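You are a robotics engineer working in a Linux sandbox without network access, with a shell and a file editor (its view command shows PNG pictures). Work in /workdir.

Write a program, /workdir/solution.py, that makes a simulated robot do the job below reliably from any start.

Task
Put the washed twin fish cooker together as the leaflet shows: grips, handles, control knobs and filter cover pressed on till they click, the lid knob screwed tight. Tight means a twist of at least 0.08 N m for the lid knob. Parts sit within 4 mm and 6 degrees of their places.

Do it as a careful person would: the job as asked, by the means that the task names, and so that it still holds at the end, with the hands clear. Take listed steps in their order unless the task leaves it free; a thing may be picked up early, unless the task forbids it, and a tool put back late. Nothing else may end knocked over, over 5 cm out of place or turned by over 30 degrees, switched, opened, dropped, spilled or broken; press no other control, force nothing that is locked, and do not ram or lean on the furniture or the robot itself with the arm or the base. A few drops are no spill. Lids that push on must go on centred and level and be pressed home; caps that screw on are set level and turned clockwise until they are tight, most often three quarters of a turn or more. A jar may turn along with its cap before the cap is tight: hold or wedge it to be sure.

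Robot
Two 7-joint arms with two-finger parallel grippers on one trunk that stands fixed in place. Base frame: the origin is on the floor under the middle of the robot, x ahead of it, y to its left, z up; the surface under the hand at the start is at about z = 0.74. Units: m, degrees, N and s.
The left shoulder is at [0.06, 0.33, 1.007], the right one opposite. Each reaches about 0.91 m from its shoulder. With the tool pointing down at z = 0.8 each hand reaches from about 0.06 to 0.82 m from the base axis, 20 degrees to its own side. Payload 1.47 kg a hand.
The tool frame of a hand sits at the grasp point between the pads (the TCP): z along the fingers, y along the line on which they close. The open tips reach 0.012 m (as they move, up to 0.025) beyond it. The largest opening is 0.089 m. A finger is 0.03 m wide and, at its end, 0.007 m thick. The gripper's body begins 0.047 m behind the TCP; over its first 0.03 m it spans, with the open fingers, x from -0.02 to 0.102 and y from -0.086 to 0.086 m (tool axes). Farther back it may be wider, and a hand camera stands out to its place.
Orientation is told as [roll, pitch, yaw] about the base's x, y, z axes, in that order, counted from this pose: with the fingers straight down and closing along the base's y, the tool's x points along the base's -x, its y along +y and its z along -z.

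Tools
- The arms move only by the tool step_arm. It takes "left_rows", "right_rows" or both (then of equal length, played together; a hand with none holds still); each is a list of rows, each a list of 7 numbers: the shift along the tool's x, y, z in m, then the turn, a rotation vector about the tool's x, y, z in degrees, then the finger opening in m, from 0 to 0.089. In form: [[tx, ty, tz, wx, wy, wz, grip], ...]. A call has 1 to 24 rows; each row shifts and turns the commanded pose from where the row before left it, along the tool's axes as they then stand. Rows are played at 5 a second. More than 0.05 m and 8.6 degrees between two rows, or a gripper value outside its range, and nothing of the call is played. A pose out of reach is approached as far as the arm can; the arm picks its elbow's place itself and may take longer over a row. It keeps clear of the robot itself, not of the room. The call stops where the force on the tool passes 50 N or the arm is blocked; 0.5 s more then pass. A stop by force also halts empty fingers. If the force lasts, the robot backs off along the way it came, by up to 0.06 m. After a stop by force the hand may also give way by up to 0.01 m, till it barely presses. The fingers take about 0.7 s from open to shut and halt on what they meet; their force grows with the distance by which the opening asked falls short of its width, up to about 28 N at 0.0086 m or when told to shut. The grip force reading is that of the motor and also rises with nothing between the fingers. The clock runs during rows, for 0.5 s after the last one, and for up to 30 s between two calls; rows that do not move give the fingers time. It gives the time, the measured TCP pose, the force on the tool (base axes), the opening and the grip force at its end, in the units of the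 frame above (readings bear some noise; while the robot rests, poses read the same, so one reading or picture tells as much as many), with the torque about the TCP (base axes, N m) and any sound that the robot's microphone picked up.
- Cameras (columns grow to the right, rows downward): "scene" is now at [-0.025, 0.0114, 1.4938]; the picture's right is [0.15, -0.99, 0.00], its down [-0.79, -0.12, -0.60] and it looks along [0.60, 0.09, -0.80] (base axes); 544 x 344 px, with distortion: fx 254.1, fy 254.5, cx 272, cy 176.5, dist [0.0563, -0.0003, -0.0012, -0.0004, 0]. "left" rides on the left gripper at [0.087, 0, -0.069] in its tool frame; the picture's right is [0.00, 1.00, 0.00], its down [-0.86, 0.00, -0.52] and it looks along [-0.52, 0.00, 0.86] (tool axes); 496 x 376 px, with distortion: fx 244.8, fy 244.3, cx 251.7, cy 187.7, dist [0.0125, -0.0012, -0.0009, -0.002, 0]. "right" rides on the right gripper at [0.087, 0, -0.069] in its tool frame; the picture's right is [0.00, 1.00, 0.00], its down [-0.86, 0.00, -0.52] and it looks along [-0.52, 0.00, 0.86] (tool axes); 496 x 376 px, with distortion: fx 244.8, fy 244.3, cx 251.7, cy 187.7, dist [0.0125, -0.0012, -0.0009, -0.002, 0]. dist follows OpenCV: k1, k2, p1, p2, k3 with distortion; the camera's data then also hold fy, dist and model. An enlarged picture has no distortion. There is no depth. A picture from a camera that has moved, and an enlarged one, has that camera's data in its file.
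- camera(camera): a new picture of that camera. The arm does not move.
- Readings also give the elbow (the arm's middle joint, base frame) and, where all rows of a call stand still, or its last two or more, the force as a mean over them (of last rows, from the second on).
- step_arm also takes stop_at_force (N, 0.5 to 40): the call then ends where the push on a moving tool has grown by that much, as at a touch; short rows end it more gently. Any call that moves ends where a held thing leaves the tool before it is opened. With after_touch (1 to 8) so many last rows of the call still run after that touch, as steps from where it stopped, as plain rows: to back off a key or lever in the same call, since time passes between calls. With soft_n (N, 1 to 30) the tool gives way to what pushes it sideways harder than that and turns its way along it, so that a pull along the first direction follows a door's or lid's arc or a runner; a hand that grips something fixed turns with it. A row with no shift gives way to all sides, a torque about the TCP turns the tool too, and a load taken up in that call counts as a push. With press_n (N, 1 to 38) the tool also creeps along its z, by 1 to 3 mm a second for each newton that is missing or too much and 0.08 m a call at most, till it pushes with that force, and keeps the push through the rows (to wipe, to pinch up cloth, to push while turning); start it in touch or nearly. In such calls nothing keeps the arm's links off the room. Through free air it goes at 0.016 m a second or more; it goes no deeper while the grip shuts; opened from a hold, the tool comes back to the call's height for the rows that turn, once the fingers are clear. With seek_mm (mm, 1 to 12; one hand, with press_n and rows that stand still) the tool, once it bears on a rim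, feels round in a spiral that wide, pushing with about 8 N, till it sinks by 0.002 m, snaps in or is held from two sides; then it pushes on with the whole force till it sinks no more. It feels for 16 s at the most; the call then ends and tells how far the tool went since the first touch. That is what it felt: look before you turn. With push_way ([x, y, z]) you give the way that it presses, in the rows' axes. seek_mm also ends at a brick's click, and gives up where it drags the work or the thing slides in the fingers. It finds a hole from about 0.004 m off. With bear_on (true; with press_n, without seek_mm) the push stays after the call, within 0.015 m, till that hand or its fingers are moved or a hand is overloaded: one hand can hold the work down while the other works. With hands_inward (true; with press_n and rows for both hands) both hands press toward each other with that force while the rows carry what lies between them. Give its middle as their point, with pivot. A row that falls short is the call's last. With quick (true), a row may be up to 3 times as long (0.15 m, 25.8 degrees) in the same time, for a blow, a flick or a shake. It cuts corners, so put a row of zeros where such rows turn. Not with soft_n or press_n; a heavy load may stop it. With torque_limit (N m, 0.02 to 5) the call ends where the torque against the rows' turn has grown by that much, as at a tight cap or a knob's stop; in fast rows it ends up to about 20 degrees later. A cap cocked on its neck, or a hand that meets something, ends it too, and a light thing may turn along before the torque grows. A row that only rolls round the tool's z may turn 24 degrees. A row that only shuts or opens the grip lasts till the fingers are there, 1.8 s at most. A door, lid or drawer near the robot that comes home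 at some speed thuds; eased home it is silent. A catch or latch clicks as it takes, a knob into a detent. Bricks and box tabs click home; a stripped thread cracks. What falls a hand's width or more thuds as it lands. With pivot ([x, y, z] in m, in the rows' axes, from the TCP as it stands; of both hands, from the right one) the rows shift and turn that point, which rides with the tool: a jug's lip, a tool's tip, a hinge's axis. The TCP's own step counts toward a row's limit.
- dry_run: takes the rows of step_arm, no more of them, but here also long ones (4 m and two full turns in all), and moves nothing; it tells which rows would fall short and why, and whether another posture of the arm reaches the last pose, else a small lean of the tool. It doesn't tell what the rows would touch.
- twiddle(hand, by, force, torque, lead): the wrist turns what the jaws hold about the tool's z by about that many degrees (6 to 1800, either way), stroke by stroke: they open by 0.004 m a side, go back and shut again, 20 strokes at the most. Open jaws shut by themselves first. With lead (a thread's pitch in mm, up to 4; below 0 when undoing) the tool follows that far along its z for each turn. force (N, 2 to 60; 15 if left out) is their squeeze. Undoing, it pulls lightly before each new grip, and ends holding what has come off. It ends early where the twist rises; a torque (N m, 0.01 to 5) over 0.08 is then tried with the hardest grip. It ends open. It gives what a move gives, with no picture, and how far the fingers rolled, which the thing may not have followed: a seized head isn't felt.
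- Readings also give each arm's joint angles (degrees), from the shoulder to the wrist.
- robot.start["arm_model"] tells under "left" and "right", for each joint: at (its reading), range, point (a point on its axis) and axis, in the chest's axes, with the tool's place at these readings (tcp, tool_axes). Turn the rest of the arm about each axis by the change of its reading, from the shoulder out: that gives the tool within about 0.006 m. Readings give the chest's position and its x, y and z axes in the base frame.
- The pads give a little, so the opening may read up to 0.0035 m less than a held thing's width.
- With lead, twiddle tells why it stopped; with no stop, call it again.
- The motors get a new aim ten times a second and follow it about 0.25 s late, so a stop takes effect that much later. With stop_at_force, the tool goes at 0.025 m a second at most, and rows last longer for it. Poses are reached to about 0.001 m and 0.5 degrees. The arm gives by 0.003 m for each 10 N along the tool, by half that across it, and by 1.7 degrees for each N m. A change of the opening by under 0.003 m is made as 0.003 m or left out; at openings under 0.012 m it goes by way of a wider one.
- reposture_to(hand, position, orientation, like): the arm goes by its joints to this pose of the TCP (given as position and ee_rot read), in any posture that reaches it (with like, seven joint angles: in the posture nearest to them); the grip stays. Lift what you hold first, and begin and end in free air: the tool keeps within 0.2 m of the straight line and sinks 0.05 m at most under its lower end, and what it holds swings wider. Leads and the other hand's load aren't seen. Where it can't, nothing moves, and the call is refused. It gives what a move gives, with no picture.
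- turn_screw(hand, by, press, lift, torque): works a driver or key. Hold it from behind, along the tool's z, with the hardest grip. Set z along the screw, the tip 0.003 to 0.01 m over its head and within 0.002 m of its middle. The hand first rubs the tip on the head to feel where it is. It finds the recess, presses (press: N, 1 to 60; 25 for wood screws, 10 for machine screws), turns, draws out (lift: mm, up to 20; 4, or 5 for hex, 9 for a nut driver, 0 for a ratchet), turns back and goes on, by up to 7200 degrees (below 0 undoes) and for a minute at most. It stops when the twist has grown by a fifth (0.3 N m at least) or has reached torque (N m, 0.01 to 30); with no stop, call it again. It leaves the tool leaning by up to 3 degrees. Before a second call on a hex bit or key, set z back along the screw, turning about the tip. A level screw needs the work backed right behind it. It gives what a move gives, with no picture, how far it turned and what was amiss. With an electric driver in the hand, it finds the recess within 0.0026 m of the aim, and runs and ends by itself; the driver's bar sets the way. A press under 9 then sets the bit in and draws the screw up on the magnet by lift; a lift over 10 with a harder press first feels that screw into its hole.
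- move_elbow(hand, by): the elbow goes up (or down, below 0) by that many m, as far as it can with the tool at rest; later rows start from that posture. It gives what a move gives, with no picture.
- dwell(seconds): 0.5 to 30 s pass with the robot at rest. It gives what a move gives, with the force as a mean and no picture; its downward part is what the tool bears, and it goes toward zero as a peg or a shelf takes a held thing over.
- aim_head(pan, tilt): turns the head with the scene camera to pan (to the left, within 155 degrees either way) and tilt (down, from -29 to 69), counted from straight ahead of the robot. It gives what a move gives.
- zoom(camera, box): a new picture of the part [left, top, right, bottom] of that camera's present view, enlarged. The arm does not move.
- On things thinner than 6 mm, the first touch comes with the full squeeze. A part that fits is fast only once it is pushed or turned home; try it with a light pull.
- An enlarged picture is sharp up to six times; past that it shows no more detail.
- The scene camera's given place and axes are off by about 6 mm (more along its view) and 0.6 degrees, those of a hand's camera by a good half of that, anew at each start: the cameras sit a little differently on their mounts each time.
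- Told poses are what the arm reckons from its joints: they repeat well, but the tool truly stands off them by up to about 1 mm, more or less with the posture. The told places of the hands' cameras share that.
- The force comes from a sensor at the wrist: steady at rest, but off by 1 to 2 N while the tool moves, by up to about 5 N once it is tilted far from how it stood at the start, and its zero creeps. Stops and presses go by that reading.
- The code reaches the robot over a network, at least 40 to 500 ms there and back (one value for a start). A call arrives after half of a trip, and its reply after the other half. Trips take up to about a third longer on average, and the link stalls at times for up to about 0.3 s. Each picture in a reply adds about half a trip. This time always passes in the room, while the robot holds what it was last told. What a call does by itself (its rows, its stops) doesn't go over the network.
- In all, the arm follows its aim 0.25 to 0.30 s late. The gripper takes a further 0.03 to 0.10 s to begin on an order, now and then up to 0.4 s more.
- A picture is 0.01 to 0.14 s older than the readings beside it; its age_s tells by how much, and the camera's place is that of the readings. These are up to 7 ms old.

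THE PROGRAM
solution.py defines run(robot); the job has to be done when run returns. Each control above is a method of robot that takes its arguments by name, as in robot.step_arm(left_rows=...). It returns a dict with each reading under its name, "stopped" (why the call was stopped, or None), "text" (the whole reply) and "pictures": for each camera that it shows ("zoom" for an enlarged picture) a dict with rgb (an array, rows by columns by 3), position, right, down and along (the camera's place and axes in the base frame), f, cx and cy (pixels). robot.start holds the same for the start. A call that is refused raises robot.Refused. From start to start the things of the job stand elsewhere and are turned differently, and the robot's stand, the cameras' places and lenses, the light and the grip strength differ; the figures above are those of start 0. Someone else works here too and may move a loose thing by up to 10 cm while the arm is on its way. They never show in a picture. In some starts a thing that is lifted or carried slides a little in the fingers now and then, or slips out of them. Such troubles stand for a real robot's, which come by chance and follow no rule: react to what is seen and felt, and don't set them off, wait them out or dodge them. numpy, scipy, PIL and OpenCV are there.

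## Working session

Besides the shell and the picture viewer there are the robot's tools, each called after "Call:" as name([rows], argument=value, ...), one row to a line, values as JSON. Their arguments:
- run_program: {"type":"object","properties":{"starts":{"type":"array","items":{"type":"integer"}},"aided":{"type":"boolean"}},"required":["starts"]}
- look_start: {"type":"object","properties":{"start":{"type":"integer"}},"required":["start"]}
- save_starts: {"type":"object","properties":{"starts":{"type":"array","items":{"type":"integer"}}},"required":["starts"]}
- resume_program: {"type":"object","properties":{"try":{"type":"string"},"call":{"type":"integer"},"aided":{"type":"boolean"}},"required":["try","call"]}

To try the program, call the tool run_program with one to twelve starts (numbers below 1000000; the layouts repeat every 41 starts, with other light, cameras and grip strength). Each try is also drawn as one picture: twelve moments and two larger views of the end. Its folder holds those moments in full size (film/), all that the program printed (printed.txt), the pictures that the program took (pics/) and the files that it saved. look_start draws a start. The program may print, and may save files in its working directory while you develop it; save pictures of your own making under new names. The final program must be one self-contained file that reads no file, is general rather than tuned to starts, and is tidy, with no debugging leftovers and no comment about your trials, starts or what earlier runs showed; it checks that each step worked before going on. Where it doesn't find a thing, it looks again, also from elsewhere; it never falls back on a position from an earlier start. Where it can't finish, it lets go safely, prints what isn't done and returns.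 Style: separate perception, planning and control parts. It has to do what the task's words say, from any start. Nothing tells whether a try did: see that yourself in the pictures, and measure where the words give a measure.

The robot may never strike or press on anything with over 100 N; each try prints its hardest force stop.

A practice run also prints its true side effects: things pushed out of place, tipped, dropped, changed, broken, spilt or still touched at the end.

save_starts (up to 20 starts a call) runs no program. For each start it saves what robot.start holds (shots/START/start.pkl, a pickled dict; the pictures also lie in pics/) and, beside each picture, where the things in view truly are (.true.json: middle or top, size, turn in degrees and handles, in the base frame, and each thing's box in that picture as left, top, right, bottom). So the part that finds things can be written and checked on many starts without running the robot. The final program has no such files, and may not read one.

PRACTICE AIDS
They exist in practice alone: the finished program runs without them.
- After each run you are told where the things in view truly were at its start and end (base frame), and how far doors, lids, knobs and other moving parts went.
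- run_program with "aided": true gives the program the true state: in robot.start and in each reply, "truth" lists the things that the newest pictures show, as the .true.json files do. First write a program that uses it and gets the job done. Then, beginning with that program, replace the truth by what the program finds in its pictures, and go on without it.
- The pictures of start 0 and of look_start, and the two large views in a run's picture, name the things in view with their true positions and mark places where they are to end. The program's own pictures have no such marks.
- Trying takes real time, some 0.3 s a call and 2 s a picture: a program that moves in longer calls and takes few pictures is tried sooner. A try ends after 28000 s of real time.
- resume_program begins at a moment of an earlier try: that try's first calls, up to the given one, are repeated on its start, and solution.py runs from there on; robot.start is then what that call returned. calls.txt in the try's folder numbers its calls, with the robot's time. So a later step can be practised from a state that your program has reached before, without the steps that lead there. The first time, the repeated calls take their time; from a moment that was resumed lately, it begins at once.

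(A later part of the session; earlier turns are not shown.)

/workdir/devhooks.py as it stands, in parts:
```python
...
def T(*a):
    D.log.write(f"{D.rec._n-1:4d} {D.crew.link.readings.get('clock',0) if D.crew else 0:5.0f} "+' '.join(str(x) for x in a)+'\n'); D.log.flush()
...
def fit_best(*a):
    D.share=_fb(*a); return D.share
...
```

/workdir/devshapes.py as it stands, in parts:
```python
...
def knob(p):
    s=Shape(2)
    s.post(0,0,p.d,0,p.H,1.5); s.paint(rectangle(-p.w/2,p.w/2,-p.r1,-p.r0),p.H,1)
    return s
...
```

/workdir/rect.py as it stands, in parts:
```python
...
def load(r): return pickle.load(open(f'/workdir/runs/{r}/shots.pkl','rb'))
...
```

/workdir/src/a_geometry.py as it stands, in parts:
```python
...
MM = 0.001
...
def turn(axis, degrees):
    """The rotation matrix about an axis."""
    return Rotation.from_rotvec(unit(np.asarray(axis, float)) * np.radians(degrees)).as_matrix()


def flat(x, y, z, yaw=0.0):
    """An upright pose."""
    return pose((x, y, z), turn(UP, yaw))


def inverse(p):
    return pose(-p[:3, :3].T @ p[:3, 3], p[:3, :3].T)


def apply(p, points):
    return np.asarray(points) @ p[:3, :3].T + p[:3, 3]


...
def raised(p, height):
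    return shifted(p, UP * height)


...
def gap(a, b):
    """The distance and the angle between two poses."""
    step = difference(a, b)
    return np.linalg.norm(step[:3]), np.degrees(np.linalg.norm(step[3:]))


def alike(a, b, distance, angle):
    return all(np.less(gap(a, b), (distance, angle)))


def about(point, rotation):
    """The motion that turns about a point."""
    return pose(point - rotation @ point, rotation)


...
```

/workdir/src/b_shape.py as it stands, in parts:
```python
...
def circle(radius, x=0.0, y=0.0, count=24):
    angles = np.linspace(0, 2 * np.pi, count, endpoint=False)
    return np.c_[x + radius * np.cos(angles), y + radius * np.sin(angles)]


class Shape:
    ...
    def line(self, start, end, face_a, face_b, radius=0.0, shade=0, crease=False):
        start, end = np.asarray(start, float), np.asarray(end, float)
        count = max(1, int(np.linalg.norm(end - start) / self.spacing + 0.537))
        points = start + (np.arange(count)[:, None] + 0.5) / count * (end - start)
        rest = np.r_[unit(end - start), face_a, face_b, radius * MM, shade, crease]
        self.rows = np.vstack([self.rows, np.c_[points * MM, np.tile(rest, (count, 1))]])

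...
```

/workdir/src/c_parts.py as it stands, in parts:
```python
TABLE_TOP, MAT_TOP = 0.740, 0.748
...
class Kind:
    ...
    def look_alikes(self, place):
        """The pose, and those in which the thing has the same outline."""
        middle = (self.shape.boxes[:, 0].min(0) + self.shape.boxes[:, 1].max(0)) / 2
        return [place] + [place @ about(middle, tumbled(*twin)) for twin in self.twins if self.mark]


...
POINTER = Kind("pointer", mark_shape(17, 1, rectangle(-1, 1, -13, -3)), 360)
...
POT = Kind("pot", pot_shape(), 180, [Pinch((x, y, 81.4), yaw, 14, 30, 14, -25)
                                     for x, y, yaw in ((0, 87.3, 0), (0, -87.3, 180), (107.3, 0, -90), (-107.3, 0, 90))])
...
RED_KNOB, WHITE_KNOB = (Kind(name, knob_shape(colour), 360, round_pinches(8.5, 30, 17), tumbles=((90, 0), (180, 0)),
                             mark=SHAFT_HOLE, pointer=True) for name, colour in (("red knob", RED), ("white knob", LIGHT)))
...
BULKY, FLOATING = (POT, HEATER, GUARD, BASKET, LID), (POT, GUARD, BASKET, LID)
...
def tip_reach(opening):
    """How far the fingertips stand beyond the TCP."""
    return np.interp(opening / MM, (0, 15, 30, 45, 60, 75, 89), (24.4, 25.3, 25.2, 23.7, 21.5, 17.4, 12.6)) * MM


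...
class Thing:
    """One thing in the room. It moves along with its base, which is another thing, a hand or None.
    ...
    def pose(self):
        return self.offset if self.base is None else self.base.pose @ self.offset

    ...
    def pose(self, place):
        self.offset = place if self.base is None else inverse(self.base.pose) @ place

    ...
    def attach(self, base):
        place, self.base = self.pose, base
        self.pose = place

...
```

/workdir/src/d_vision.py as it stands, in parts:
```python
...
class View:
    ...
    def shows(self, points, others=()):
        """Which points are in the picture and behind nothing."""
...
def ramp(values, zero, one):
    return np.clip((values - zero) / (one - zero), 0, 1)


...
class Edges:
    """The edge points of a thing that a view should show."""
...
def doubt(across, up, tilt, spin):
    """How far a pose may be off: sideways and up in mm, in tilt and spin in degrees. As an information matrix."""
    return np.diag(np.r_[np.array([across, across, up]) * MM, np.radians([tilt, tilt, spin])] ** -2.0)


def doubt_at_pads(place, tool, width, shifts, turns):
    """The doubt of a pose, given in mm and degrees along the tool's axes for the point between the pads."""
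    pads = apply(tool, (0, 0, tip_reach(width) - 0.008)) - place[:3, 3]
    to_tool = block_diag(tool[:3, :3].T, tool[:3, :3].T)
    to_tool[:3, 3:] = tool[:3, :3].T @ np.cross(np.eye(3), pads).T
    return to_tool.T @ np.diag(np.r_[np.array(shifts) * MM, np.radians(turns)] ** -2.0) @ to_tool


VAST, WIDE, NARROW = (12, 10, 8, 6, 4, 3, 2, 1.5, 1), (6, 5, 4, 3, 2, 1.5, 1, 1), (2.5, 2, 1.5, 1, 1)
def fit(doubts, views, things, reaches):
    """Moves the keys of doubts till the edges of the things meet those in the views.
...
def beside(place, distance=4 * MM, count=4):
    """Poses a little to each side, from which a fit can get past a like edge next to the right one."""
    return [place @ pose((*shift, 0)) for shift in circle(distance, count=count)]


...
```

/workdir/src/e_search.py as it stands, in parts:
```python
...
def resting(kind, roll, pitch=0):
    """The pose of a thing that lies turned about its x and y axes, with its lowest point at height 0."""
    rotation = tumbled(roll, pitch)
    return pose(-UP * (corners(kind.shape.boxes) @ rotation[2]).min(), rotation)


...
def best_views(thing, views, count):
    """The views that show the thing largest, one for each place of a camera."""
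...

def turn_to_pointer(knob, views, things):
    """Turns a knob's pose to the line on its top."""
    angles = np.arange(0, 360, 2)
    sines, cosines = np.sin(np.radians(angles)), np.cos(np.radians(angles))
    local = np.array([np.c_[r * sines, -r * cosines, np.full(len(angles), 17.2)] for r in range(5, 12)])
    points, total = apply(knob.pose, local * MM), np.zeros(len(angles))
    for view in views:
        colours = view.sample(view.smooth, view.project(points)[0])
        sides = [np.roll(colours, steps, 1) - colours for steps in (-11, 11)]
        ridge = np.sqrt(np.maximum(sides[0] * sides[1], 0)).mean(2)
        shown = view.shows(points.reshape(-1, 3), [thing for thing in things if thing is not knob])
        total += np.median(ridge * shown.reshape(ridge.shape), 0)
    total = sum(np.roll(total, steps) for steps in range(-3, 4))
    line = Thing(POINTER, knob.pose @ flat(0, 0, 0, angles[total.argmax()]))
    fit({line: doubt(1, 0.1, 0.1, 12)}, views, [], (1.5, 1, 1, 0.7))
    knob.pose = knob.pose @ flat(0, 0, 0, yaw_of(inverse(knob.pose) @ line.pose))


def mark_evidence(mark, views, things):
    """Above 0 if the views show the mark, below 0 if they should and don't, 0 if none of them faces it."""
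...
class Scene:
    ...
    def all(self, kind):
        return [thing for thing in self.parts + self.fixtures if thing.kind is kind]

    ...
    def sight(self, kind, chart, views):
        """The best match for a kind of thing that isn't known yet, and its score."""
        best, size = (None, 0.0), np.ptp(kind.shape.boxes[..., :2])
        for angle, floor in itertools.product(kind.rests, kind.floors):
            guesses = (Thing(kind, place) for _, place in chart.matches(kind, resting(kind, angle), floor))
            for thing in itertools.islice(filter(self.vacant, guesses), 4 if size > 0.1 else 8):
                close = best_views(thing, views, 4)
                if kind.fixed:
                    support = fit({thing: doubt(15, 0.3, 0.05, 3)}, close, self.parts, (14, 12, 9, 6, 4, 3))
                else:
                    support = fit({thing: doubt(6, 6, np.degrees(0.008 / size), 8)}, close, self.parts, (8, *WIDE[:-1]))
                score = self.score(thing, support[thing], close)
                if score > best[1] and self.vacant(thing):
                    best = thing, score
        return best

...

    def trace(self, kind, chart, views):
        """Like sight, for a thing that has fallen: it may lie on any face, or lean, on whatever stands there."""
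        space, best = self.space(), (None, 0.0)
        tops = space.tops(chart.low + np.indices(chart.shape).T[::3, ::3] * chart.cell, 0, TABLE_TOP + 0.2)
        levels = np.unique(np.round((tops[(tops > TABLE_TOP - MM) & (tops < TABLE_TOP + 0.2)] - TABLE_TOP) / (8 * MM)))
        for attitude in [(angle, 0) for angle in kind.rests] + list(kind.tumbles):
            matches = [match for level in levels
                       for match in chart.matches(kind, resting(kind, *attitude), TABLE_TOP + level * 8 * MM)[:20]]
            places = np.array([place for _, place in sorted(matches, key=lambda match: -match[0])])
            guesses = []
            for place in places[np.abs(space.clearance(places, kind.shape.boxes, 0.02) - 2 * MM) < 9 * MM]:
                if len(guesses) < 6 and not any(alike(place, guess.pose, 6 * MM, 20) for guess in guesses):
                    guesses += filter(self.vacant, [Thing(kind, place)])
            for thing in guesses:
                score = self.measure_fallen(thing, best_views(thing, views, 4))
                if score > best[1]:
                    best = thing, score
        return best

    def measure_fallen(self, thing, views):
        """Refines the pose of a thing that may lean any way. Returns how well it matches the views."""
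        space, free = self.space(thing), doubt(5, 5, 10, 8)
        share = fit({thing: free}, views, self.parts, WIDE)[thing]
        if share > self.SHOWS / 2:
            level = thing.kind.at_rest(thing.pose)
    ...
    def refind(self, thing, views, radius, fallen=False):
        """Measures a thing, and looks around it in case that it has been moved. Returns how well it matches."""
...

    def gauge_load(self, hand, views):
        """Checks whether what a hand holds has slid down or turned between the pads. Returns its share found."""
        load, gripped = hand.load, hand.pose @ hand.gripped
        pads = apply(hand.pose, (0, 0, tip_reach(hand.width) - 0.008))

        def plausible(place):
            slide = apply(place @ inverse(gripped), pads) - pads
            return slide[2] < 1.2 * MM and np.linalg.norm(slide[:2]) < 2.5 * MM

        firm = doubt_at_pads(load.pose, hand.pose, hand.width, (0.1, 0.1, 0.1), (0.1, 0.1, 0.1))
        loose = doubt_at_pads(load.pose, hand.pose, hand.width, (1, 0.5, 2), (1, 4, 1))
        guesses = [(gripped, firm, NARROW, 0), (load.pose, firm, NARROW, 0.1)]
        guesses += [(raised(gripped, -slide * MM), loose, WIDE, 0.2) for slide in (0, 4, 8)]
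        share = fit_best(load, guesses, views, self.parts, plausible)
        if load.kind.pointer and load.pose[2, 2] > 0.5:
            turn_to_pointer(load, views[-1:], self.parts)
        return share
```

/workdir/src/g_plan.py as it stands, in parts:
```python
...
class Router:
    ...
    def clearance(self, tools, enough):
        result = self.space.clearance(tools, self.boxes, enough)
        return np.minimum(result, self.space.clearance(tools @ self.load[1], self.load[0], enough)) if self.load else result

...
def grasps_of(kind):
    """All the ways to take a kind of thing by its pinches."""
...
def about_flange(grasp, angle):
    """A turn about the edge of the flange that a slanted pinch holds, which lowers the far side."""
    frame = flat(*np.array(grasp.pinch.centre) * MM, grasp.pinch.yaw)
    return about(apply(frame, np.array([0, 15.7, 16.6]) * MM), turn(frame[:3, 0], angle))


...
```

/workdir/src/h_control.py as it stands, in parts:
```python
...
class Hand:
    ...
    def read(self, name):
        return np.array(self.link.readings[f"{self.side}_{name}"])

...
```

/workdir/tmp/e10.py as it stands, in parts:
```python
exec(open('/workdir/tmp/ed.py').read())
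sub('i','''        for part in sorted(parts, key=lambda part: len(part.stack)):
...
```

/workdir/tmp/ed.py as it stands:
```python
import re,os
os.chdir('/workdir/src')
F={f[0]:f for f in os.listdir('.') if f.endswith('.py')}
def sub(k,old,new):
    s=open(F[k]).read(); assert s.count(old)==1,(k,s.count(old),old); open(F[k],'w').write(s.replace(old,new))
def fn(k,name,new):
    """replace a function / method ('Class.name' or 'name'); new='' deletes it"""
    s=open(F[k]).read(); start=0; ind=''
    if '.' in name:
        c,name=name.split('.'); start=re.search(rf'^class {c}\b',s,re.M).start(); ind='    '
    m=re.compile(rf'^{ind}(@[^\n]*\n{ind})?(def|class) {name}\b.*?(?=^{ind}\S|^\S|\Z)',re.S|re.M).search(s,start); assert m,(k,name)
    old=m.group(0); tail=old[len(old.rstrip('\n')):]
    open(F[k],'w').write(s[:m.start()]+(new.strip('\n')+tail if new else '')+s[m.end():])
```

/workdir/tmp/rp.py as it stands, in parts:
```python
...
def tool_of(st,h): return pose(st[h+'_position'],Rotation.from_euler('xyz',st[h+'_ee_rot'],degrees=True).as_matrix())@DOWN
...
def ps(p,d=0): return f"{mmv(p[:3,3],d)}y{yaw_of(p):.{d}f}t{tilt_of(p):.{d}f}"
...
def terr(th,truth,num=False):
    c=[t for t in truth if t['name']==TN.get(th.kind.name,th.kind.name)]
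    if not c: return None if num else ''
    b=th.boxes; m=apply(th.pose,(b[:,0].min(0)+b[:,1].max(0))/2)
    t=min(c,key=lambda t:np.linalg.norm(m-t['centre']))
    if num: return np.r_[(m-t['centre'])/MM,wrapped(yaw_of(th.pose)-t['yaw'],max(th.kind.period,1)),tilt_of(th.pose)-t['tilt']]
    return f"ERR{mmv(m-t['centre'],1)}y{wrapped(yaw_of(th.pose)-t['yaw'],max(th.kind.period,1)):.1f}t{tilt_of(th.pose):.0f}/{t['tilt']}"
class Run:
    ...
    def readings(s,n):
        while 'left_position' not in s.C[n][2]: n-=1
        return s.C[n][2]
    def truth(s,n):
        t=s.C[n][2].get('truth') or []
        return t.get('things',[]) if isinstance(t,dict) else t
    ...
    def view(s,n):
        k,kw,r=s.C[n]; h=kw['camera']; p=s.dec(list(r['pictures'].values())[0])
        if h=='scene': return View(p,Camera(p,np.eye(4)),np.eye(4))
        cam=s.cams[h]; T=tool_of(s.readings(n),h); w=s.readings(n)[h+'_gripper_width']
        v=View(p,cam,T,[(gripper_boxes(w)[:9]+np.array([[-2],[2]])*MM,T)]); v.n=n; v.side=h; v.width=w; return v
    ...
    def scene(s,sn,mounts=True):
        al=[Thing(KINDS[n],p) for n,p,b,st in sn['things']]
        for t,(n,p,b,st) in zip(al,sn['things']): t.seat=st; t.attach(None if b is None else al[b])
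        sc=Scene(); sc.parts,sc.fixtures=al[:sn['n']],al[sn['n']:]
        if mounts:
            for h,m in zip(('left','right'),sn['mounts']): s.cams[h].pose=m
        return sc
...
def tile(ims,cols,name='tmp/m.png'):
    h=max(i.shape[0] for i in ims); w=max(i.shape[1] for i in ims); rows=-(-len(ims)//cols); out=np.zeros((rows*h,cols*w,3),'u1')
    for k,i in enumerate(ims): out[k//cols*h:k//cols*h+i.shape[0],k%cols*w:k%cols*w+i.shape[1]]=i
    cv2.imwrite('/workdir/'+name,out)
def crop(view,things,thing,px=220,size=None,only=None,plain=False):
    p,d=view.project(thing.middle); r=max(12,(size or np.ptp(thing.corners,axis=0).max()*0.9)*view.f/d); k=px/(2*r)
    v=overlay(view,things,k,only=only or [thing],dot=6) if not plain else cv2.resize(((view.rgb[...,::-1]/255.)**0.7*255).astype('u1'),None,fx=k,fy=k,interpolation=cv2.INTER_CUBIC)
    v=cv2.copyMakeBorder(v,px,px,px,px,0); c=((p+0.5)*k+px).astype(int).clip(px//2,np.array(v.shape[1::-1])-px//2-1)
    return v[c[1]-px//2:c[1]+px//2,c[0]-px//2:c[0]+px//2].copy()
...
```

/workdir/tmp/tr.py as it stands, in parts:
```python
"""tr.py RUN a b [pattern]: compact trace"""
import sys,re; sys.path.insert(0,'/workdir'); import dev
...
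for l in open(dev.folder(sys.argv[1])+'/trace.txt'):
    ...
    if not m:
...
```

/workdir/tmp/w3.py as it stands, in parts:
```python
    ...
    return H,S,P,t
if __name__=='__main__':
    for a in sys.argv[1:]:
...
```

View /workdir/tmp/m.png

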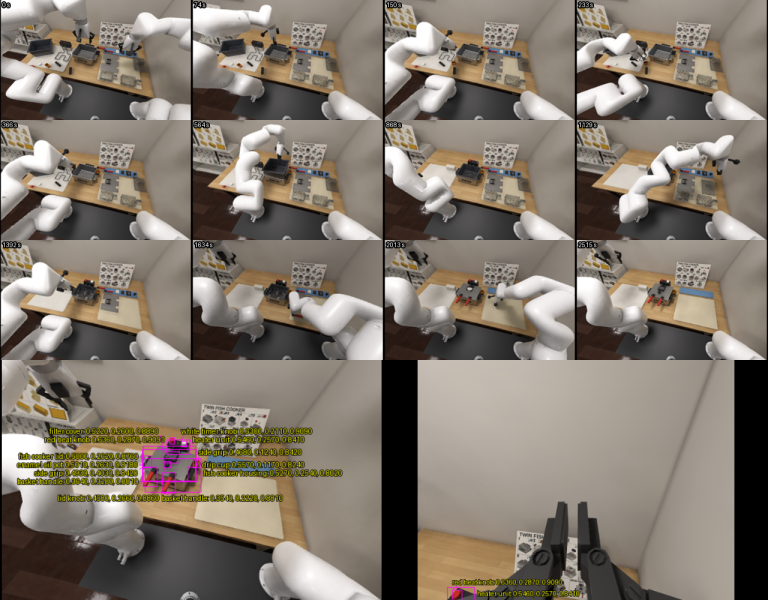

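```bash
cd /workdir/tmp; python tr.py 038_start166 215 290 "knob|load|STEP|landed|>" | cut -c1-140; echo; python tr.py 038_start139 120 305 | grep -v "gauge h\|twins" | cut -c1-150 | head -48
```

```text
219  gauge red knob .74 (.1 -.5 0)[0 0 1.2]ERR(1 0 0)y0t0/0 due (-.4 .6 0)[0 0 1.5]
219 STEP 6 white knob real 872s
224  measure white knob .70 (355 881 748)y80t0 (-.2 -.6 0)[0 0 -.1] ERR(0 1 0)y0t0/0
224  sight white knob .69 (355 881 747)y80t1 .3s
231  load .34 (-.1 0 -.1)[0 0 -3.4] ERR(1 1 -3)y6t0/1
235  load .36 (0 0 0)[0 0 .1] ERR(1 1 -3)y7t0/1
236  > (567.1 149.5 928.4) F [.1, .1, 1.0] w 29.5 ["TOUCH]
236  landed True (0 -.5 -1.2)[-.1 .1 -.3]
237  > {'press_n': 24} (566.5 149.7 926.6) F [.7, -.2, 24.9] w 29.5 ['heard: snap']
238  > {'press_n': 1} (566.3 150.2 926.7) F [-.9, .5, 1.1] w 29.5 []
247  gauge white knob .78 (.1 -.4 0)[0 0 -7.1]ERR(0 0 0)y1t0/0 due (-.4 .7 .1)[0 0 -6.9]
247 STEP 7 guard real 934s
262  load .81 (0 0 0)[0 0 -.1] ERR(0 0 0)y0t0/0
264  > (325.2 200.3 800.0) F [-.5, -.5, .9] w 4.1 ["TOUCH]
279  load .79 (0 0 0)[.1 0 0] ERR(0 0 0)y1t0/0
284  load .82 (0 0 0)[0 0 0] ERR(0 0 0)y0t0/0
285  > (633.4 274.9 845.1) F [.3, -.1, .2] w 4.1 ["TOUCH]
285  landed True (-.1 .3 -.2)[0 .2 0]

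125  measure side grip .79 (376 398 740)y150t0 (.6 -2.3 .1)[0 0 -.3] ERR(1 -1 0)y0t0/0
128  gripped 84.0 27.6 [-.3, .2, -.2]
128  skim len .48/.37 1.6s
130  > (398.8 146.3 810.9) F [0, .3, -.7] w 51.5 ['the held thing left the tool; the commanded pose is now the measured one']
130 SETBACK the left hand was the held thing left the tool; the commanded pose is now the measured one
130  skim len .26/.25 .5s
134 SETBACK the side grip has slipped
154  HUNT .16 side grip .01 (379 400 740)y152t2 ERR(-211 11 -90)y59t2/0 16s
185  HUNT .6 side grip .72 (428 94 742)y119t0 ERR(0 -1 1)y2t0/90 64s
199  HUNT .03 side grip .69 (428 94 743)y119t0 ERR(0 -1 2)y2t0/90 18s
216  plan left FINAL hold (1 0 22)y180t175 tilt 5 open 89/84 to (604 109 830)y-87t0 .4s
221  measure side grip .64 (428 94 740)y119t0 (.2 -.2 -2.6)[-.1 0 -.1] ERR(0 -1 0)y2t0/90
221  measure side grip .64 (428 94 740)y119t0 (-.4 .8 -1.4)[1.1 .4 -.1] ERR(0 -1 0)y2t0/90
224  gripped 84.0 28.2 [-.4, .6, -.4]
224  skim len .18/.18 .4s
228  load .85 (0 0 0)[0 0 0] ERR(0 1 0)y65t0/90
228  near housing .52 (-.6 .5 0)[0 0 0]ERR(0 0 1)y0t0/0
230  load .87 (0 0 0)[0 0 0] ERR(0 1 0)y48t0/90
230  near housing .44 (-.5 .5 0)[0 0 .1]ERR(0 0 1)y0t0/0
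231  > (604.1 108.3 865.9) F [-.2, .5, -.2] w 84.0 ["TOUCH]
232  > {'press_n': 8, 'seek_mm': 5} (606.0 112.8 865.5) F [-5.0, -1.6, 7.0] w 84.0 ['went: [.0016, .0048, 0]']
235  landed False (-5.1 2.7 22.8)[-.1 -.4 -.2]
243  load .85 (0 0 0)[0 0 0] ERR(0 1 0)y55t0/90
243  near housing .44 (-.2 0 0)[0 0 .1]ERR(1 -1 1)y0t0/0
245  load .90 (0 0 0)[0 0 0] ERR(-1 0 0)y62t0/90
245  near housing .44 (-.2 .1 0)[0 0 0]ERR(1 -1 1)y0t0/0
246  > (602.9 109.2 865.4) F [0, .4, -.3] w 84.0 ["TOUCH]
247  > {'press_n': 8, 'seek_mm': 5} (606.0 113.7 865.5) F [-4.8, -3.0, 7.0] w 84.0 ['went: [.0026, .0046, 0]']
251  landed False (-4.7 4.2 23.6)[-.1 -.2 .3]
252  load .86 (0 0 0)[0 0 0] ERR(0 1 0)y63t0/90
252  near housing .39 (-.4 .6 0)[0 0 0]ERR(1 0 1)y1t0/0
256  load .87 (0 0 0)[0 0 0] ERR(-1 1 0)y-28t0/90
256  near housing .44 (-.3 .7 0)[0 0 0]ERR(1 0 1)y1t0/0
257  > (603.8 109.9 865.6) F [-.5, .1, -.3] w 84.0 ["TOUCH]
258  > {'press_n': 8, 'seek_mm': 5} (606.7 114.6 865.4) F [-4.3, -2.2, 7.5] w 84.0 ['went: [.0024, .0049, 0]']
261  landed False (-5.7 4.3 22.6)[0 0 -.3]
262  load .82 (0 0 0)[0 0 0] ERR(0 1 0)y14t0/90
262  near housing .37 (-.9 .9 0)[0 0 0]ERR(0 -1 1)y1t0/0
266  load .85 (0 0 0)[0 0 0] ERR(-1 0 0)y21t0/90
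266  near housing .42 (-.7 1.1 0)[0 0 0]ERR(0 -1 1)y1t0/0
267  > (600.8 110.6 865.6) F [.2, .2, -.4] w 84.0 ["TOUCH]
268  > {'press_n': 8, 'seek_mm': 5} (603.0 115.3 865.5) F [-4.8, -3.0, 6.9] w 84.0 ['went: [.0022, .0048, 0]']
271  landed False (-6.4 .2 22.5)[-.6 -.5 -.6]
271 SETBACK the side grip doesn't go in
271  skim len .18/.18 2.3s
276  load .90 (0 0 0)[0 0 0] ERR(1 -1 0)y56t0/90
279  > (428.4 94.3 762.5) F [-.3, -.1, -.1] w 84.0 ["TOUCH]
300  HUNT .16 side grip .67 (429 95 741)y119t1 ERR(1 -1 1)y0t1/90 36s
```

```bash
cd /workdir/tmp; cat > u4.py <<'EOF'
"""u4.py RUN call kind: mark evidence of the twins in the look at that call"""
from rp import *
R=Run(sys.argv[1]); n=int(sys.argv[2]); kind=sys.argv[3]
tag,_,vs,sn=[l for l in R.looks if l[1]<=n and 'twins' in l[0]][-1]; S=R.scene(sn); V=[R.view(v[0]) for v in vs]
t=min([t for t in S.parts if t.kind.name.startswith(kind)],key=lambda t:(t.base is not None,np.linalg.norm(t.middle-V[-1].eye))); O=[p for p in S.parts if p is not t]; ims=[]
print(ps(t.pose),terr(t,R.truth(n)),[v.n for v in V])
M=[]
for p in t.kind.look_alikes(t.pose):
    m=Thing(t.kind.mark,p); print(ps(p),round(mark_evidence(m,V,O),2),[len(Edges(m,v,O).local) for v in V]); M.append(m)
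ims=[crop(v,O,t,250,0.06,only=M) for v in V]
if len(sys.argv)>4:
    R=Run(sys.argv[4]); n=int(sys.argv[5]); tag,_,vs,sn=[l for l in R.looks if l[1]<=n and 'load' in l[0]][-1]; S=R.scene(sn); t=S.all(WHITE_KNOB)[0]
    for v in vs: v=R.view(v[0]); ims+= [crop(v,S.parts,t,250,0.03,only=[t,Thing(POINTER,t.pose)]),crop(v,S.parts,t,250,0.03,plain=True)]
tile(ims,4)
EOF
python u4.py 038_start139 216 side 038_start166 235
```

```text
(428 94 743)y119t0 ERR(-0.1 -1.0 2.4)y2.0t0/90 [204, 208, 212, 216]
(428 94 743)y119t0 0.0 [0, 0, 0, 0]
(434 84 754)y125t90 0.0 [0, 0, 0, 0]
(428 94 766)y-61t180 -0.76 [96, 96, 96, 96]
(422 104 754)y-55t90 -0.16 [96, 0, 0, 0]
```

View /workdir/tmp/m.png

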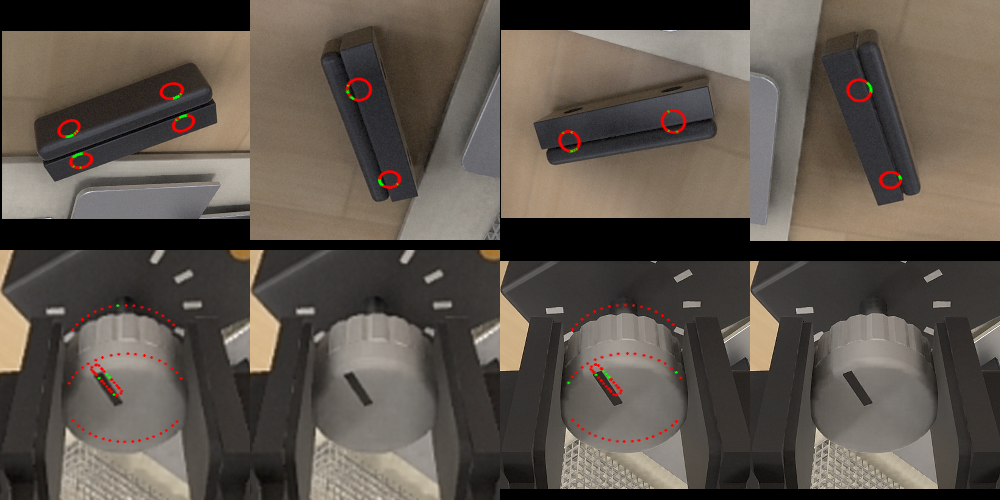

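```bash
cd /workdir/tmp; cat > k2.py <<'EOF'
"""in-hand knob gauges: collect cases"""
from rp import *
C=[]
for d in sorted(glob.glob('/workdir/runs/03[18]_*')):
    R=Run(d.split('/')[-1]); prev=None
    for i,(tag,n,vs,sn) in enumerate(R.looks):
        if tag in('load red knob','load white knob','load pot','load handle','load side grip','load filter cover','load drip cup','load lid knob','load heater'):
            if prev and prev[0]==tag and n-prev[1]<12: prev=tag,n; continue
            prev=tag,n; V=[R.view(v[0]) for v in vs]; side=V[0].side
            g=max(m for m in range(n) if R.C[m][0]=='step_arm' and R.C[m][1].get(side+'_rows') and len(R.C[m][1][side+'_rows'])==1 and R.C[m][1][side+'_rows'][0][6]==0)
            before=[l for l in R.looks if l[1]<g][-1][3]
            C.append(dict(run=d[-3:],n=n,kind=tag[5:],sn=sn,before=before,g=g,Tg=tool_of(R.readings(g-1),side),Tg2=tool_of(R.readings(g),side),T=tool_of(R.readings(n),side),w=V[0].width,truth=R.truth(n),side=side,dir=d.split('/')[-1],vs=vs))
pickle.dump(C,open('/tmp/loads.pkl','wb')); print(len(C))
EOF
python k2.py; cat > k3.py <<'EOF'
from rp import *
C=pickle.load(open('/tmp/loads.pkl','rb')); kinds=sys.argv[1].split(','); part=int(sys.argv[2]); R=None; out=[]
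class H: pass
for c in [c for c in C if any(k in c['kind'] for k in kinds) and int(c['run'][-2:])%2==part]:
    if not R or not R.dir.endswith(c['dir']): R=Run(c['dir'])
    S=R.scene(c['sn']); V=[R.view(v[0]) for v in c['vs']]
    i=min([i for i,t in enumerate(S.parts) if t.kind.name==c['kind']],key=lambda i:np.linalg.norm(S.parts[i].middle-c['T'][:3,3])); t=S.parts[i]
    old=terr(t,c['truth'],True)
    if old is None or np.abs(old[:3]).max()>40: continue
    B=R.scene(c['before'],False).parts[i].pose; h=H(); h.pose=c['T']; h.width=c['w']; h.load=t
    if t.kind is POT:
        g=min(grasps_of(POT),key=lambda g:gap(B@g.hold,c['Tg2'])[0]+0.01*gap(B@g.hold,c['Tg2'])[1]); B=B@about_flange(g,2); h.grasp=g
    h.gripped=inverse(c['Tg2'])@B; t.attach(None); t.pose=h.pose@h.gripped; raw=terr(t,c['truth'],True); s=S.gauge_load(h,V); new=terr(t,c['truth'],True)
    out.append((c['run'],c['n'],c['kind'],raw,old,new,s))
pickle.dump(out,open(f'/tmp/k3_{part}.pkl','wb'))
EOF
cat > k3.sh <<'EOF'
export OMP_NUM_THREADS=1 OPENBLAS_NUM_THREADS=1; python k3.py $1 0 & python k3.py $1 1; wait
python - <<'E'
import pickle,numpy as np
o=sum((pickle.load(open(f'/tmp/k3_{i}.pkl','rb')) for i in(0,1)),[]); f=lambda v:' '.join(f'{x:.0f}' for x in v)
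for k in sorted({x[2] for x in o}):
    print(k,sum(x[2]==k for x in o),*[n+' rms '+' '.join(f'{v:.1f}' for v in np.sqrt(np.mean([x[j]**2 for x in o if x[2]==k and abs(x[j][4])<30],0))) for n,j in(('raw',3),('| old',4),('| new',5))])
for r,n,k,raw,old,new,s in o:
    if (np.abs(new[:3]).max()>2.6 or np.abs(new[3:]).max()>2.6) and abs(new[4])<30: print(r,n,k,'raw',f(raw),'| old',f(old),'| new',f(new),f'{s:.2f}')
E
EOF
time bash k3.sh "red knob,white knob,pot"
```

```text
346Traceback (most recent call last):
  File "/workdir/tmp/k3.py", line 2, in <module>
    C=pickle.load(open('/tmp/loads.pkl','rb')); kinds=sys.argv[1].split(','); part=int(sys.argv[2]); R=None; out=[]
                                                                                   ~~~^^^^^^^^^^^^^
ValueError: invalid literal for int() with base 10: 'knob,white'
Traceback (most recent call last):
  File "/workdir/tmp/k3.py", line 2, in <module>
    C=pickle.load(open('/tmp/loads.pkl','rb')); kinds=sys.argv[1].split(','); part=int(sys.argv[2]); R=None; out=[]
                                                                                   ~~~^^^^^^^^^^^^^
ValueError: invalid literal for int() with base 10: 'knob,white'
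Traceback (most recent call last):
  File "<stdin>", line 2, in <module>
  File "<stdin>", line 2, in <genexpr>
FileNotFoundError: [Errno 2] No such file or directory: '/tmp/k3_0.pkl'

real	0m0.870s
user	0m1.460s
sys	0m0.119s
```

```bash
cd /workdir/tmp; sed -i 's/k3.py \$1/k3.py "$1"/g' k3.sh; time bash k3.sh "red knob,white knob,pot"
```

```text
pot 28 raw rms 0.7 1.7 3.6 0.7 1.8 | old rms 0.8 1.9 2.3 0.9 1.5 | new rms 0.8 1.9 2.3 0.9 1.5
red knob 38 raw rms 0.6 0.7 0.7 34.1 2.2 | old rms 0.6 0.7 0.7 26.4 2.1 | new rms 0.6 0.7 0.7 26.4 2.1
white knob 28 raw rms 0.7 0.6 0.7 2.9 1.4 | old rms 0.7 0.6 0.7 1.9 1.2 | new rms 0.7 0.6 0.7 1.9 1.2
t44 231 red knob raw -1 -0 -1 1 -3 | old -1 -0 -1 1 -3 | new -1 -0 -1 1 -3 0.77
t46 340 red knob raw 0 -1 -1 -162 3 | old 0 -1 -1 -162 3 | new 0 -1 -1 -162 3 0.47
t46 358 red knob raw 0 -0 -1 -114 -1 | old 0 -0 -1 -14 -1 | new 0 -0 -1 -14 -1 0.82
t48 288 white knob raw 0 0 -0 0 -3 | old 0 0 0 0 -3 | new 0 0 0 0 -3 0.64
136 174 pot raw -2 -1 -2 0 -1 | old -1 -1 -5 1 -0 | new -1 -1 -5 1 -0 0.57
136 304 red knob raw -1 0 0 -2 -9 | old -1 0 0 1 -9 | new -1 0 0 1 -9 0.64
142 224 pot raw -1 5 6 -2 -5 | old -1 7 6 -4 -5 | new -1 7 6 -4 -5 0.39
142 283 pot raw 0 6 7 -3 -5 | old 0 6 7 -3 -5 | new 0 6 7 -3 -5 0.35
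142 386 red knob raw -1 -1 -1 0 -5 | old -1 -1 -1 -1 -5 | new -1 -1 -1 -1 -5 0.70
166 231 white knob raw 1 1 -3 3 -1 | old 1 1 -3 6 -1 | new 1 1 -3 6 -1 0.34
t51 307 white knob raw -0 0 1 1 -5 | old -0 0 1 -1 -5 | new -0 0 1 -1 -5 0.61
135 332 red knob raw 1 1 0 2 -4 | old 1 1 0 -1 -4 | new 1 1 0 -1 -4 0.67
141 133 pot raw -1 -0 0 0 -1 | old -1 -0 -3 1 -0 | new -1 -0 -3 1 -0 0.74
165 218 red knob raw 1 -0 -0 0 -4 | old 1 -0 -0 -0 -4 | new 1 -0 -0 -0 -4 0.79
165 319 red knob raw -0 -0 -2 2 -1 | old 0 -0 -2 -4 -1 | new 0 -0 -2 -4 -1 0.64
165 350 white knob raw 0 -1 0 3 -3 | old 0 -1 0 5 -3 | new 0 -1 0 5 -3 0.65
167 223 red knob raw -2 0 0 -1 -2 | old -2 0 0 3 -2 | new -2 0 0 3 -2 0.74
real	0m10.919s
user	0m18.177s
sys	0m1.045s
```

```bash
cd /workdir/tmp; bash k3.sh "handle,grip,cover,cup,lid knob,heater" > /tmp/k3_before.txt; cut -c1-120 /tmp/k3_before.txt | head -24; python - <<'E'
exec(open('/workdir/tmp/ed.py').read())
fn('e','Scene.gauge_load','''    def gauge_load(self, hand, views):
        """Checks whether what a hand holds has slid or tipped between the pads. Returns its share found."""
        load, gripped = hand.load, hand.pose @ hand.gripped
        pads = apply(hand.pose, (0, 0, tip_reach(hand.width) - 0.008))

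        def credit(place):
            slide = apply(place @ inverse(gripped), pads) - pads
            return (np.linalg.norm(slide[:2]) < 2.5 * MM) * np.interp(slide[2] / MM, (1, 1.5, 4, 4.5), (1, 0.8, 0.8, 0))

        firm = doubt_at_pads(load.pose, hand.pose, hand.width, (0.1, 0.1, 0.1), (0.1, 0.1, 0.1))
        loose = doubt_at_pads(load.pose, hand.pose, hand.width, (1, 0.5, 2), (1, 4, 1))
        hinge = hand.pose[:3, 0 if load.kind is POT else 1]
        places = [raised(gripped, slide * MM) for slide in (3, 0, -4, -8)]
        places += [about(pads, turn(hinge, angle)) @ gripped for angle in (-5, 5)]
        guesses = [(gripped, firm, NARROW, 0), (load.pose, firm, NARROW, 0.1)] + [(place, loose, WIDE, 0.2) for place in places]
        share = fit_best(load, guesses, views, self.parts, credit)
        if load.kind.pointer and load.pose[2, 2] > 0.5:
            turn_to_pointer(load, views[-1:], self.parts)
        return share
''')
sub('e','''    line = Thing(POINTER, knob.pose @ flat(0, 0, 0, angles[total.argmax()]))
    fit({line: doubt(1, 0.1, 0.1, 12)}, views, [], (1.5, 1, 1, 0.7))
''','''    line = Thing(POINTER, knob.pose @ flat(0, 0, 0, angles[total.argmax()]))
    guesses = [(place, doubt(1, 0.1, 0.1, 12), (1.5, 1, 1, 0.7), 0 if place is line.pose else 0.1)
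               for place in (line.pose, *beside(line.pose, 2 * MM))]
    fit_best(line, guesses, views, [])
''')
E
echo; bash k3.sh "red knob,white knob,pot" | cut -c1-120;  bash k3.sh "handle,grip,cover,cup,lid knob,heater" | cut -c1-120 | head -24
```

```text
drip cup 27 raw rms 0.5 0.8 1.9 0.4 0.4 | old rms 0.4 0.7 1.0 0.4 0.6 | new rms 0.4 0.7 1.0 0.4 0.6
filter cover 7 raw rms 0.6 0.5 0.4 0.5 0.7 | old rms 0.6 0.5 0.4 0.5 0.7 | new rms 0.6 0.5 0.4 0.5 0.7
handle 59 raw rms 1.3 1.3 2.4 0.9 1.2 | old rms 1.3 1.4 1.6 1.2 0.6 | new rms 1.3 1.4 1.6 1.2 0.7
heater 24 raw rms 1.0 0.7 2.3 0.3 0.4 | old rms 1.0 0.7 0.7 0.3 0.4 | new rms 1.0 0.7 0.7 0.3 0.4
lid knob 22 raw rms 1.2 1.0 0.5 0.3 1.2 | old rms 1.2 1.2 0.5 0.3 1.2 | new rms 1.2 1.0 0.5 0.3 1.2
side grip 71 raw rms 0.7 0.7 1.0 0.4 1.7 | old rms 0.7 0.7 0.6 0.4 1.6 | new rms 0.7 0.7 0.6 0.4 1.6
t44 83 side grip raw 1 0 0 -1 -5 | old 1 0 0 -1 -5 | new 1 0 0 -1 -5 0.70
t48 903 lid knob raw -0 0 0 0 -3 | old -0 0 0 0 -3 | new -0 0 0 0 -3 0.69
t48 1051 lid knob raw -4 2 -0 -0 -1 | old -4 2 -0 -0 -1 | new -4 2 -0 -0 -1 0.76
136 101 side grip raw -1 -1 0 -0 -8 | old -1 -0 -3 -1 -6 | new -1 -0 -3 -1 -6 0.61
138 59 drip cup raw -1 -3 4 -1 -1 | old -0 -2 -3 -1 1 | new -0 -2 -3 -1 1 0.84
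142 809 handle raw 0 -2 1 -0 -3 | old 1 3 -1 -0 -0 | new 0 -2 1 -0 -3 0.64
t51 104 side grip raw 1 1 1 0 -6 | old 1 1 1 0 -6 | new 1 1 1 0 -6 0.87
t53 422 handle raw -0 0 0 -0 -3 | old -0 1 -3 0 -1 | new -0 1 -3 0 -1 0.87
t59 84 side grip raw 0 -1 0 -0 -8 | old 0 -1 0 -0 -8 | new 0 -1 0 -0 -8 0.46
135 759 handle raw -8 -9 -3 1 0 | old -8 -9 -3 1 0 | new -8 -9 -3 1 0 0.66
135 778 handle raw 0 -1 17 6 -0 | old -0 -1 10 9 -0 | new -0 -1 10 9 -0 0.72
137 455 handle raw 0 1 0 0 -4 | old -0 2 -3 0 -3 | new -0 2 -3 0 -3 0.87
165 177 heater raw 1 1 8 0 -1 | old 1 1 3 -0 -1 | new 1 1 3 -0 -1 0.47
167 79 side grip raw -0 -0 -0 -1 -3 | old -0 -0 -0 -1 -3 | new -0 -0 -0 -1 -3 0.71

pot 28 raw rms 0.7 1.7 3.6 0.7 1.8 | old rms 0.8 1.9 2.3 0.9 1.5 | new rms 0.7 1.2 1.1 0.7 0.5
red knob 38 raw rms 0.6 0.7 0.7 34.1 2.2 | old rms 0.6 0.7 0.7 26.4 2.1 | new rms 0.6 0.7 0.7 26.4 2.1
white knob 28 raw rms 0.7 0.6 0.7 2.9 1.4 | old rms 0.7 0.6 0.7 1.9 1.2 | new rms 0.7 0.6 0.4 1.5 1.2
t44 231 red knob raw -1 -0 -1 1 -3 | old -1 -0 -1 1 -3 | new -1 -0 -1 1 -3 0.77
t46 340 red knob raw 0 -1 -1 -162 3 | old 0 -1 -1 -162 3 | new 0 -1 -1 -162 3 0.47
t46 358 red knob raw 0 -0 -1 -114 -1 | old 0 -0 -1 -14 -1 | new 0 -0 -1 -14 -1 0.82
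t48 288 white knob raw 0 0 -0 0 -3 | old 0 0 0 0 -3 | new 0 0 0 0 -3 0.64
136 304 red knob raw -1 0 0 -2 -9 | old -1 0 0 1 -9 | new -1 0 0 1 -9 0.64
142 224 pot raw -1 5 6 -2 -5 | old -1 7 6 -4 -5 | new 1 3 -2 -2 -1 0.45
142 283 pot raw 0 6 7 -3 -5 | old 0 6 7 -3 -5 | new 2 4 -1 -2 -1 0.44
142 386 red knob raw -1 -1 -1 0 -5 | old -1 -1 -1 -1 -5 | new -1 -1 -1 -1 -5 0.70
t51 307 white knob raw -0 0 1 1 -5 | old -0 0 1 -1 -5 | new -0 0 1 -1 -5 0.61
135 332 red knob raw 1 1 0 2 -4 | old 1 1 0 -1 -4 | new 1 1 0 -1 -4 0.67
141 133 pot raw -1 -0 0 0 -1 | old -1 -0 -3 1 -0 | new -1 -0 -3 1 -0 0.74
165 218 red knob raw 1 -0 -0 0 -4 | old 1 -0 -0 -0 -4 | new 1 -0 -0 -0 -4 0.79
165 350 white knob raw 0 -1 0 3 -3 | old 0 -1 0 5 -3 | new 0 -1 0 5 -3 0.65
167 223 red knob raw -2 0 0 -1 -2 | old -2 0 0 3 -2 | new -2 0 0 3 -2 0.74
drip cup 27 raw rms 0.5 0.8 1.9 0.4 0.4 | old rms 0.4 0.7 1.0 0.4 0.6 | new rms 0.4 0.7 1.0 0.4 0.6
filter cover 7 raw rms 0.6 0.5 0.4 0.5 0.7 | old rms 0.6 0.5 0.4 0.5 0.7 | new rms 0.6 0.5 0.4 0.5 0.7
handle 59 raw rms 1.3 1.3 2.4 0.9 1.2 | old rms 1.3 1.4 1.6 1.2 0.6 | new rms 1.3 1.4 1.8 1.2 0.7
heater 24 raw rms 1.0 0.7 2.3 0.3 0.4 | old rms 1.0 0.7 0.7 0.3 0.4 | new rms 1.0 0.7 0.7 0.3 0.4
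lid knob 22 raw rms 1.2 1.0 0.5 0.3 1.2 | old rms 1.2 1.2 0.5 0.3 1.2 | new rms 1.2 1.0 0.5 0.3 1.2
side grip 71 raw rms 0.7 0.7 1.0 0.4 1.7 | old rms 0.7 0.7 0.6 0.4 1.6 | new rms 0.7 0.7 0.6 0.4 1.7
t44 83 side grip raw 1 0 0 -1 -5 | old 1 0 0 -1 -5 | new 1 0 0 -1 -5 0.70
t46 84 side grip raw -0 0 5 -0 -1 | old -0 1 -0 -0 -0 | new -0 1 0 -0 3 0.92
t48 903 lid knob raw -0 0 0 0 -3 | old -0 0 0 0 -3 | new -0 0 0 0 -3 0.69
t48 1051 lid knob raw -4 2 -0 -0 -1 | old -4 2 -0 -0 -1 | new -4 2 -0 -0 -1 0.76
136 101 side grip raw -1 -1 0 -0 -8 | old -1 -0 -3 -1 -6 | new -1 -0 -3 -1 -6 0.61
138 59 drip cup raw -1 -3 4 -1 -1 | old -0 -2 -3 -1 1 | new -0 -2 -3 -1 1 0.84
142 809 handle raw 0 -2 1 -0 -3 | old 1 3 -1 -0 -0 | new 0 -2 1 -0 -3 0.64
t51 104 side grip raw 1 1 1 0 -6 | old 1 1 1 0 -6 | new 1 1 1 0 -6 0.87
t53 422 handle raw -0 0 0 -0 -3 | old -0 1 -3 0 -1 | new -0 1 -3 0 -1 0.87
t59 84 side grip raw 0 -1 0 -0 -8 | old 0 -1 0 -0 -8 | new 0 -1 0 -0 -8 0.46
135 759 handle raw -8 -9 -3 1 0 | old -8 -9 -3 1 0 | new -8 -9 -3 1 0 0.66
135 778 handle raw 0 -1 17 6 -0 | old -0 -1 10 9 -0 | new -0 -2 12 9 -0 0.74
137 455 handle raw 0 1 0 0 -4 | old -0 2 -3 0 -3 | new -0 2 -3 0 -3 0.87
165 177 heater raw 1 1 8 0 -1 | old 1 1 3 -0 -1 | new 1 1 3 -0 -1 0.47
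167 79 side grip raw -0 -0 -0 -1 -3 | old -0 -0 -0 -1 -3 | new -0 -0 -0 -1 -3 0.71
```

```bash
cd /workdir/tmp; python - <<'E'
exec(open('/workdir/tmp/ed.py').read())
fn('e','Scene.trace','''    def trace(self, kind, chart, views):
        """Like sight, for a thing that has fallen: it may lie on any face, or lean, on whatever stands there."""
        space, best = self.space(), (None, 0.0)
        tops = space.tops(chart.low + np.indices(chart.shape).T[::3, ::3] * chart.cell, 0, TABLE_TOP + 0.2)
        levels = np.unique(np.round((tops[(tops > TABLE_TOP - MM) & (tops < TABLE_TOP + 0.2)] - TABLE_TOP) / (8 * MM)))
        groups = [[(attitude, TABLE_TOP + level * 8 * MM) for level in levels]
                  for attitude in [(angle, 0) for angle in kind.rests] + list(kind.tumbles)]
        if kind in BULKY:
            sides = circle(1, count=4)[:2 if kind.period == 180 else 4].round()
            groups += [[(tuple(angle * side), MAT_TOP) for side in sides for angle in angles] for angles in ((8, 16), (25, 35))]
        for group in groups:
            matches = [match for attitude, floor in group for match in chart.matches(kind, resting(kind, *attitude), floor)[:20]]
            places = np.array([place for _, place in sorted(matches, key=lambda match: -match[0])])
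            guesses = []
            for place in places[np.abs(space.clearance(places, kind.shape.boxes, 0.02) - 2 * MM) < 9 * MM]:
                if len(guesses) < 6 and not any(alike(place, guess.pose, 6 * MM, 20) for guess in guesses):
                    guesses += filter(self.vacant, [Thing(kind, place)])
            for thing in guesses:
                close = best_views(thing, views, 4)
                score = self.measure_fallen(thing, close) * in_sight(thing, close)
                if score > best[1]:
                    best = thing, score
        return best
''')
sub('e','''                score = self.score(thing, support[thing], close)
''','''                score = self.score(thing, support[thing], close) * (kind.fixed or in_sight(thing, close))
''')
sub('e','''def turn_to_pointer(''','''def in_sight(thing, views):
    """1 if a thing lies within the views, less if too much of it is outside for a match to mean much."""
    return ramp(np.any([view.shows(thing.corners) for view in views], 0).mean(), 0.3, 0.8)


def turn_to_pointer(''')
E
cat > hr.py <<'EOF'
"""hr.py RUN:call ... : replay the hunt whose prehunt look is at that call"""
from rp import *
def replay(R,n,verbose=True):
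    tag,m,vs,sn=[l for l in R.looks if l[1]==n and l[0].startswith('prehunt')][0]; _,radius,name=tag.split(' ',2)
    after=[l for l in R.looks if l[1]==n and l[0].startswith('hunt')][0][3]
    S=R.scene(sn); V=[R.view(v[0]) for v in vs]
    i=max([i for i,t in enumerate(S.parts) if t.kind.name==name],key=lambda i:np.abs(after['things'][i][1]-sn['things'][i][1]).sum()); t=S.parts[i]
    if t.base is not None: t.attach(None)
    t0=time.time(); s=S.refind(t,V,float(radius),True); old=Thing(t.kind,after['things'][i][1])
    return f"{R.start}:{n} {radius} {name} {s:.2f} {ps(t.pose)} {terr(t,R.truth(n))} | old {terr(old,R.truth(n))} {time.time()-t0:.0f}s"
if __name__=='__main__':
    for a in sys.argv[1:]:
        r,n=a.split(':'); print(replay(Run(r),int(n)),flush=True)
EOF
export OMP_NUM_THREADS=1 OPENBLAS_NUM_THREADS=1; python hr.py 038_start139:924 038_start139:984 038_start138:456 038_start165:1197 038_start165:1343 > o1 & python hr.py 038_start165:457 038_start165:509 038_start165:500 038_start165:1268 > o2; wait; cat o1 o2
```

```text
139:924 0.16 guard 0.68 (410 78 779)y89t23 ERR(1.1 0.2 -0.3)y-0.2t23/23 | old ERR(-0.2 -27.9 -30.4)y-0.4t0/23 24s
139:984 0.16 guard 0.68 (410 78 779)y89t23 ERR(0.9 0.2 -0.6)y-0.2t23/23 | old ERR(-0.0 -22.4 -39.7)y-0.3t0/23 25s
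138:456 0.16 lid 0.75 (550 -27 778)y-65t20 ERR(-1.0 -0.8 0.0)y0.3t20/20 | old ERR(-1.0 -0.8 0.0)y0.3t20/20 75s
165:1197 0.16 basket 0.46 (632 17 761)y147t18 ERR(0.1 0.4 4.9)y-0.4t18/10 | old ERR(1.4 1.7 10.2)y0.6t3/10 33s
165:1343 0.16 basket 0.46 (634 18 758)y147t17 ERR(1.0 0.5 2.2)y-0.3t17/10 | old ERR(0.8 2.9 9.9)y1.5t2/10 33s
165:457 0.16 basket 0.40 (631 17 763)y146t18 ERR(-0.8 -0.0 7.0)y-1.3t18/10 | old ERR(-50.4 -15.1 -6.0)y-4.1t0/10 33s
165:509 0.12 basket 0.37 (636 4 780)y155t28 ERR(6.0 -6.9 18.0)y7.5t28/10 | old ERR(-31.2 -46.6 9.1)y175.2t6/10 18s
165:500 0.03 basket 0.38 (629 17 765)y145t22 ERR(-0.6 0.9 7.0)y-2.0t22/10 | old ERR(0.3 4.7 12.3)y2.4t0/10 38s
165:1268 0.16 basket 0.40 (632 17 759)y147t19 ERR(0.7 0.9 2.6)y-0.1t19/10 | old ERR(-24.5 -39.8 8.8)y-178.2t11/10 35s
```

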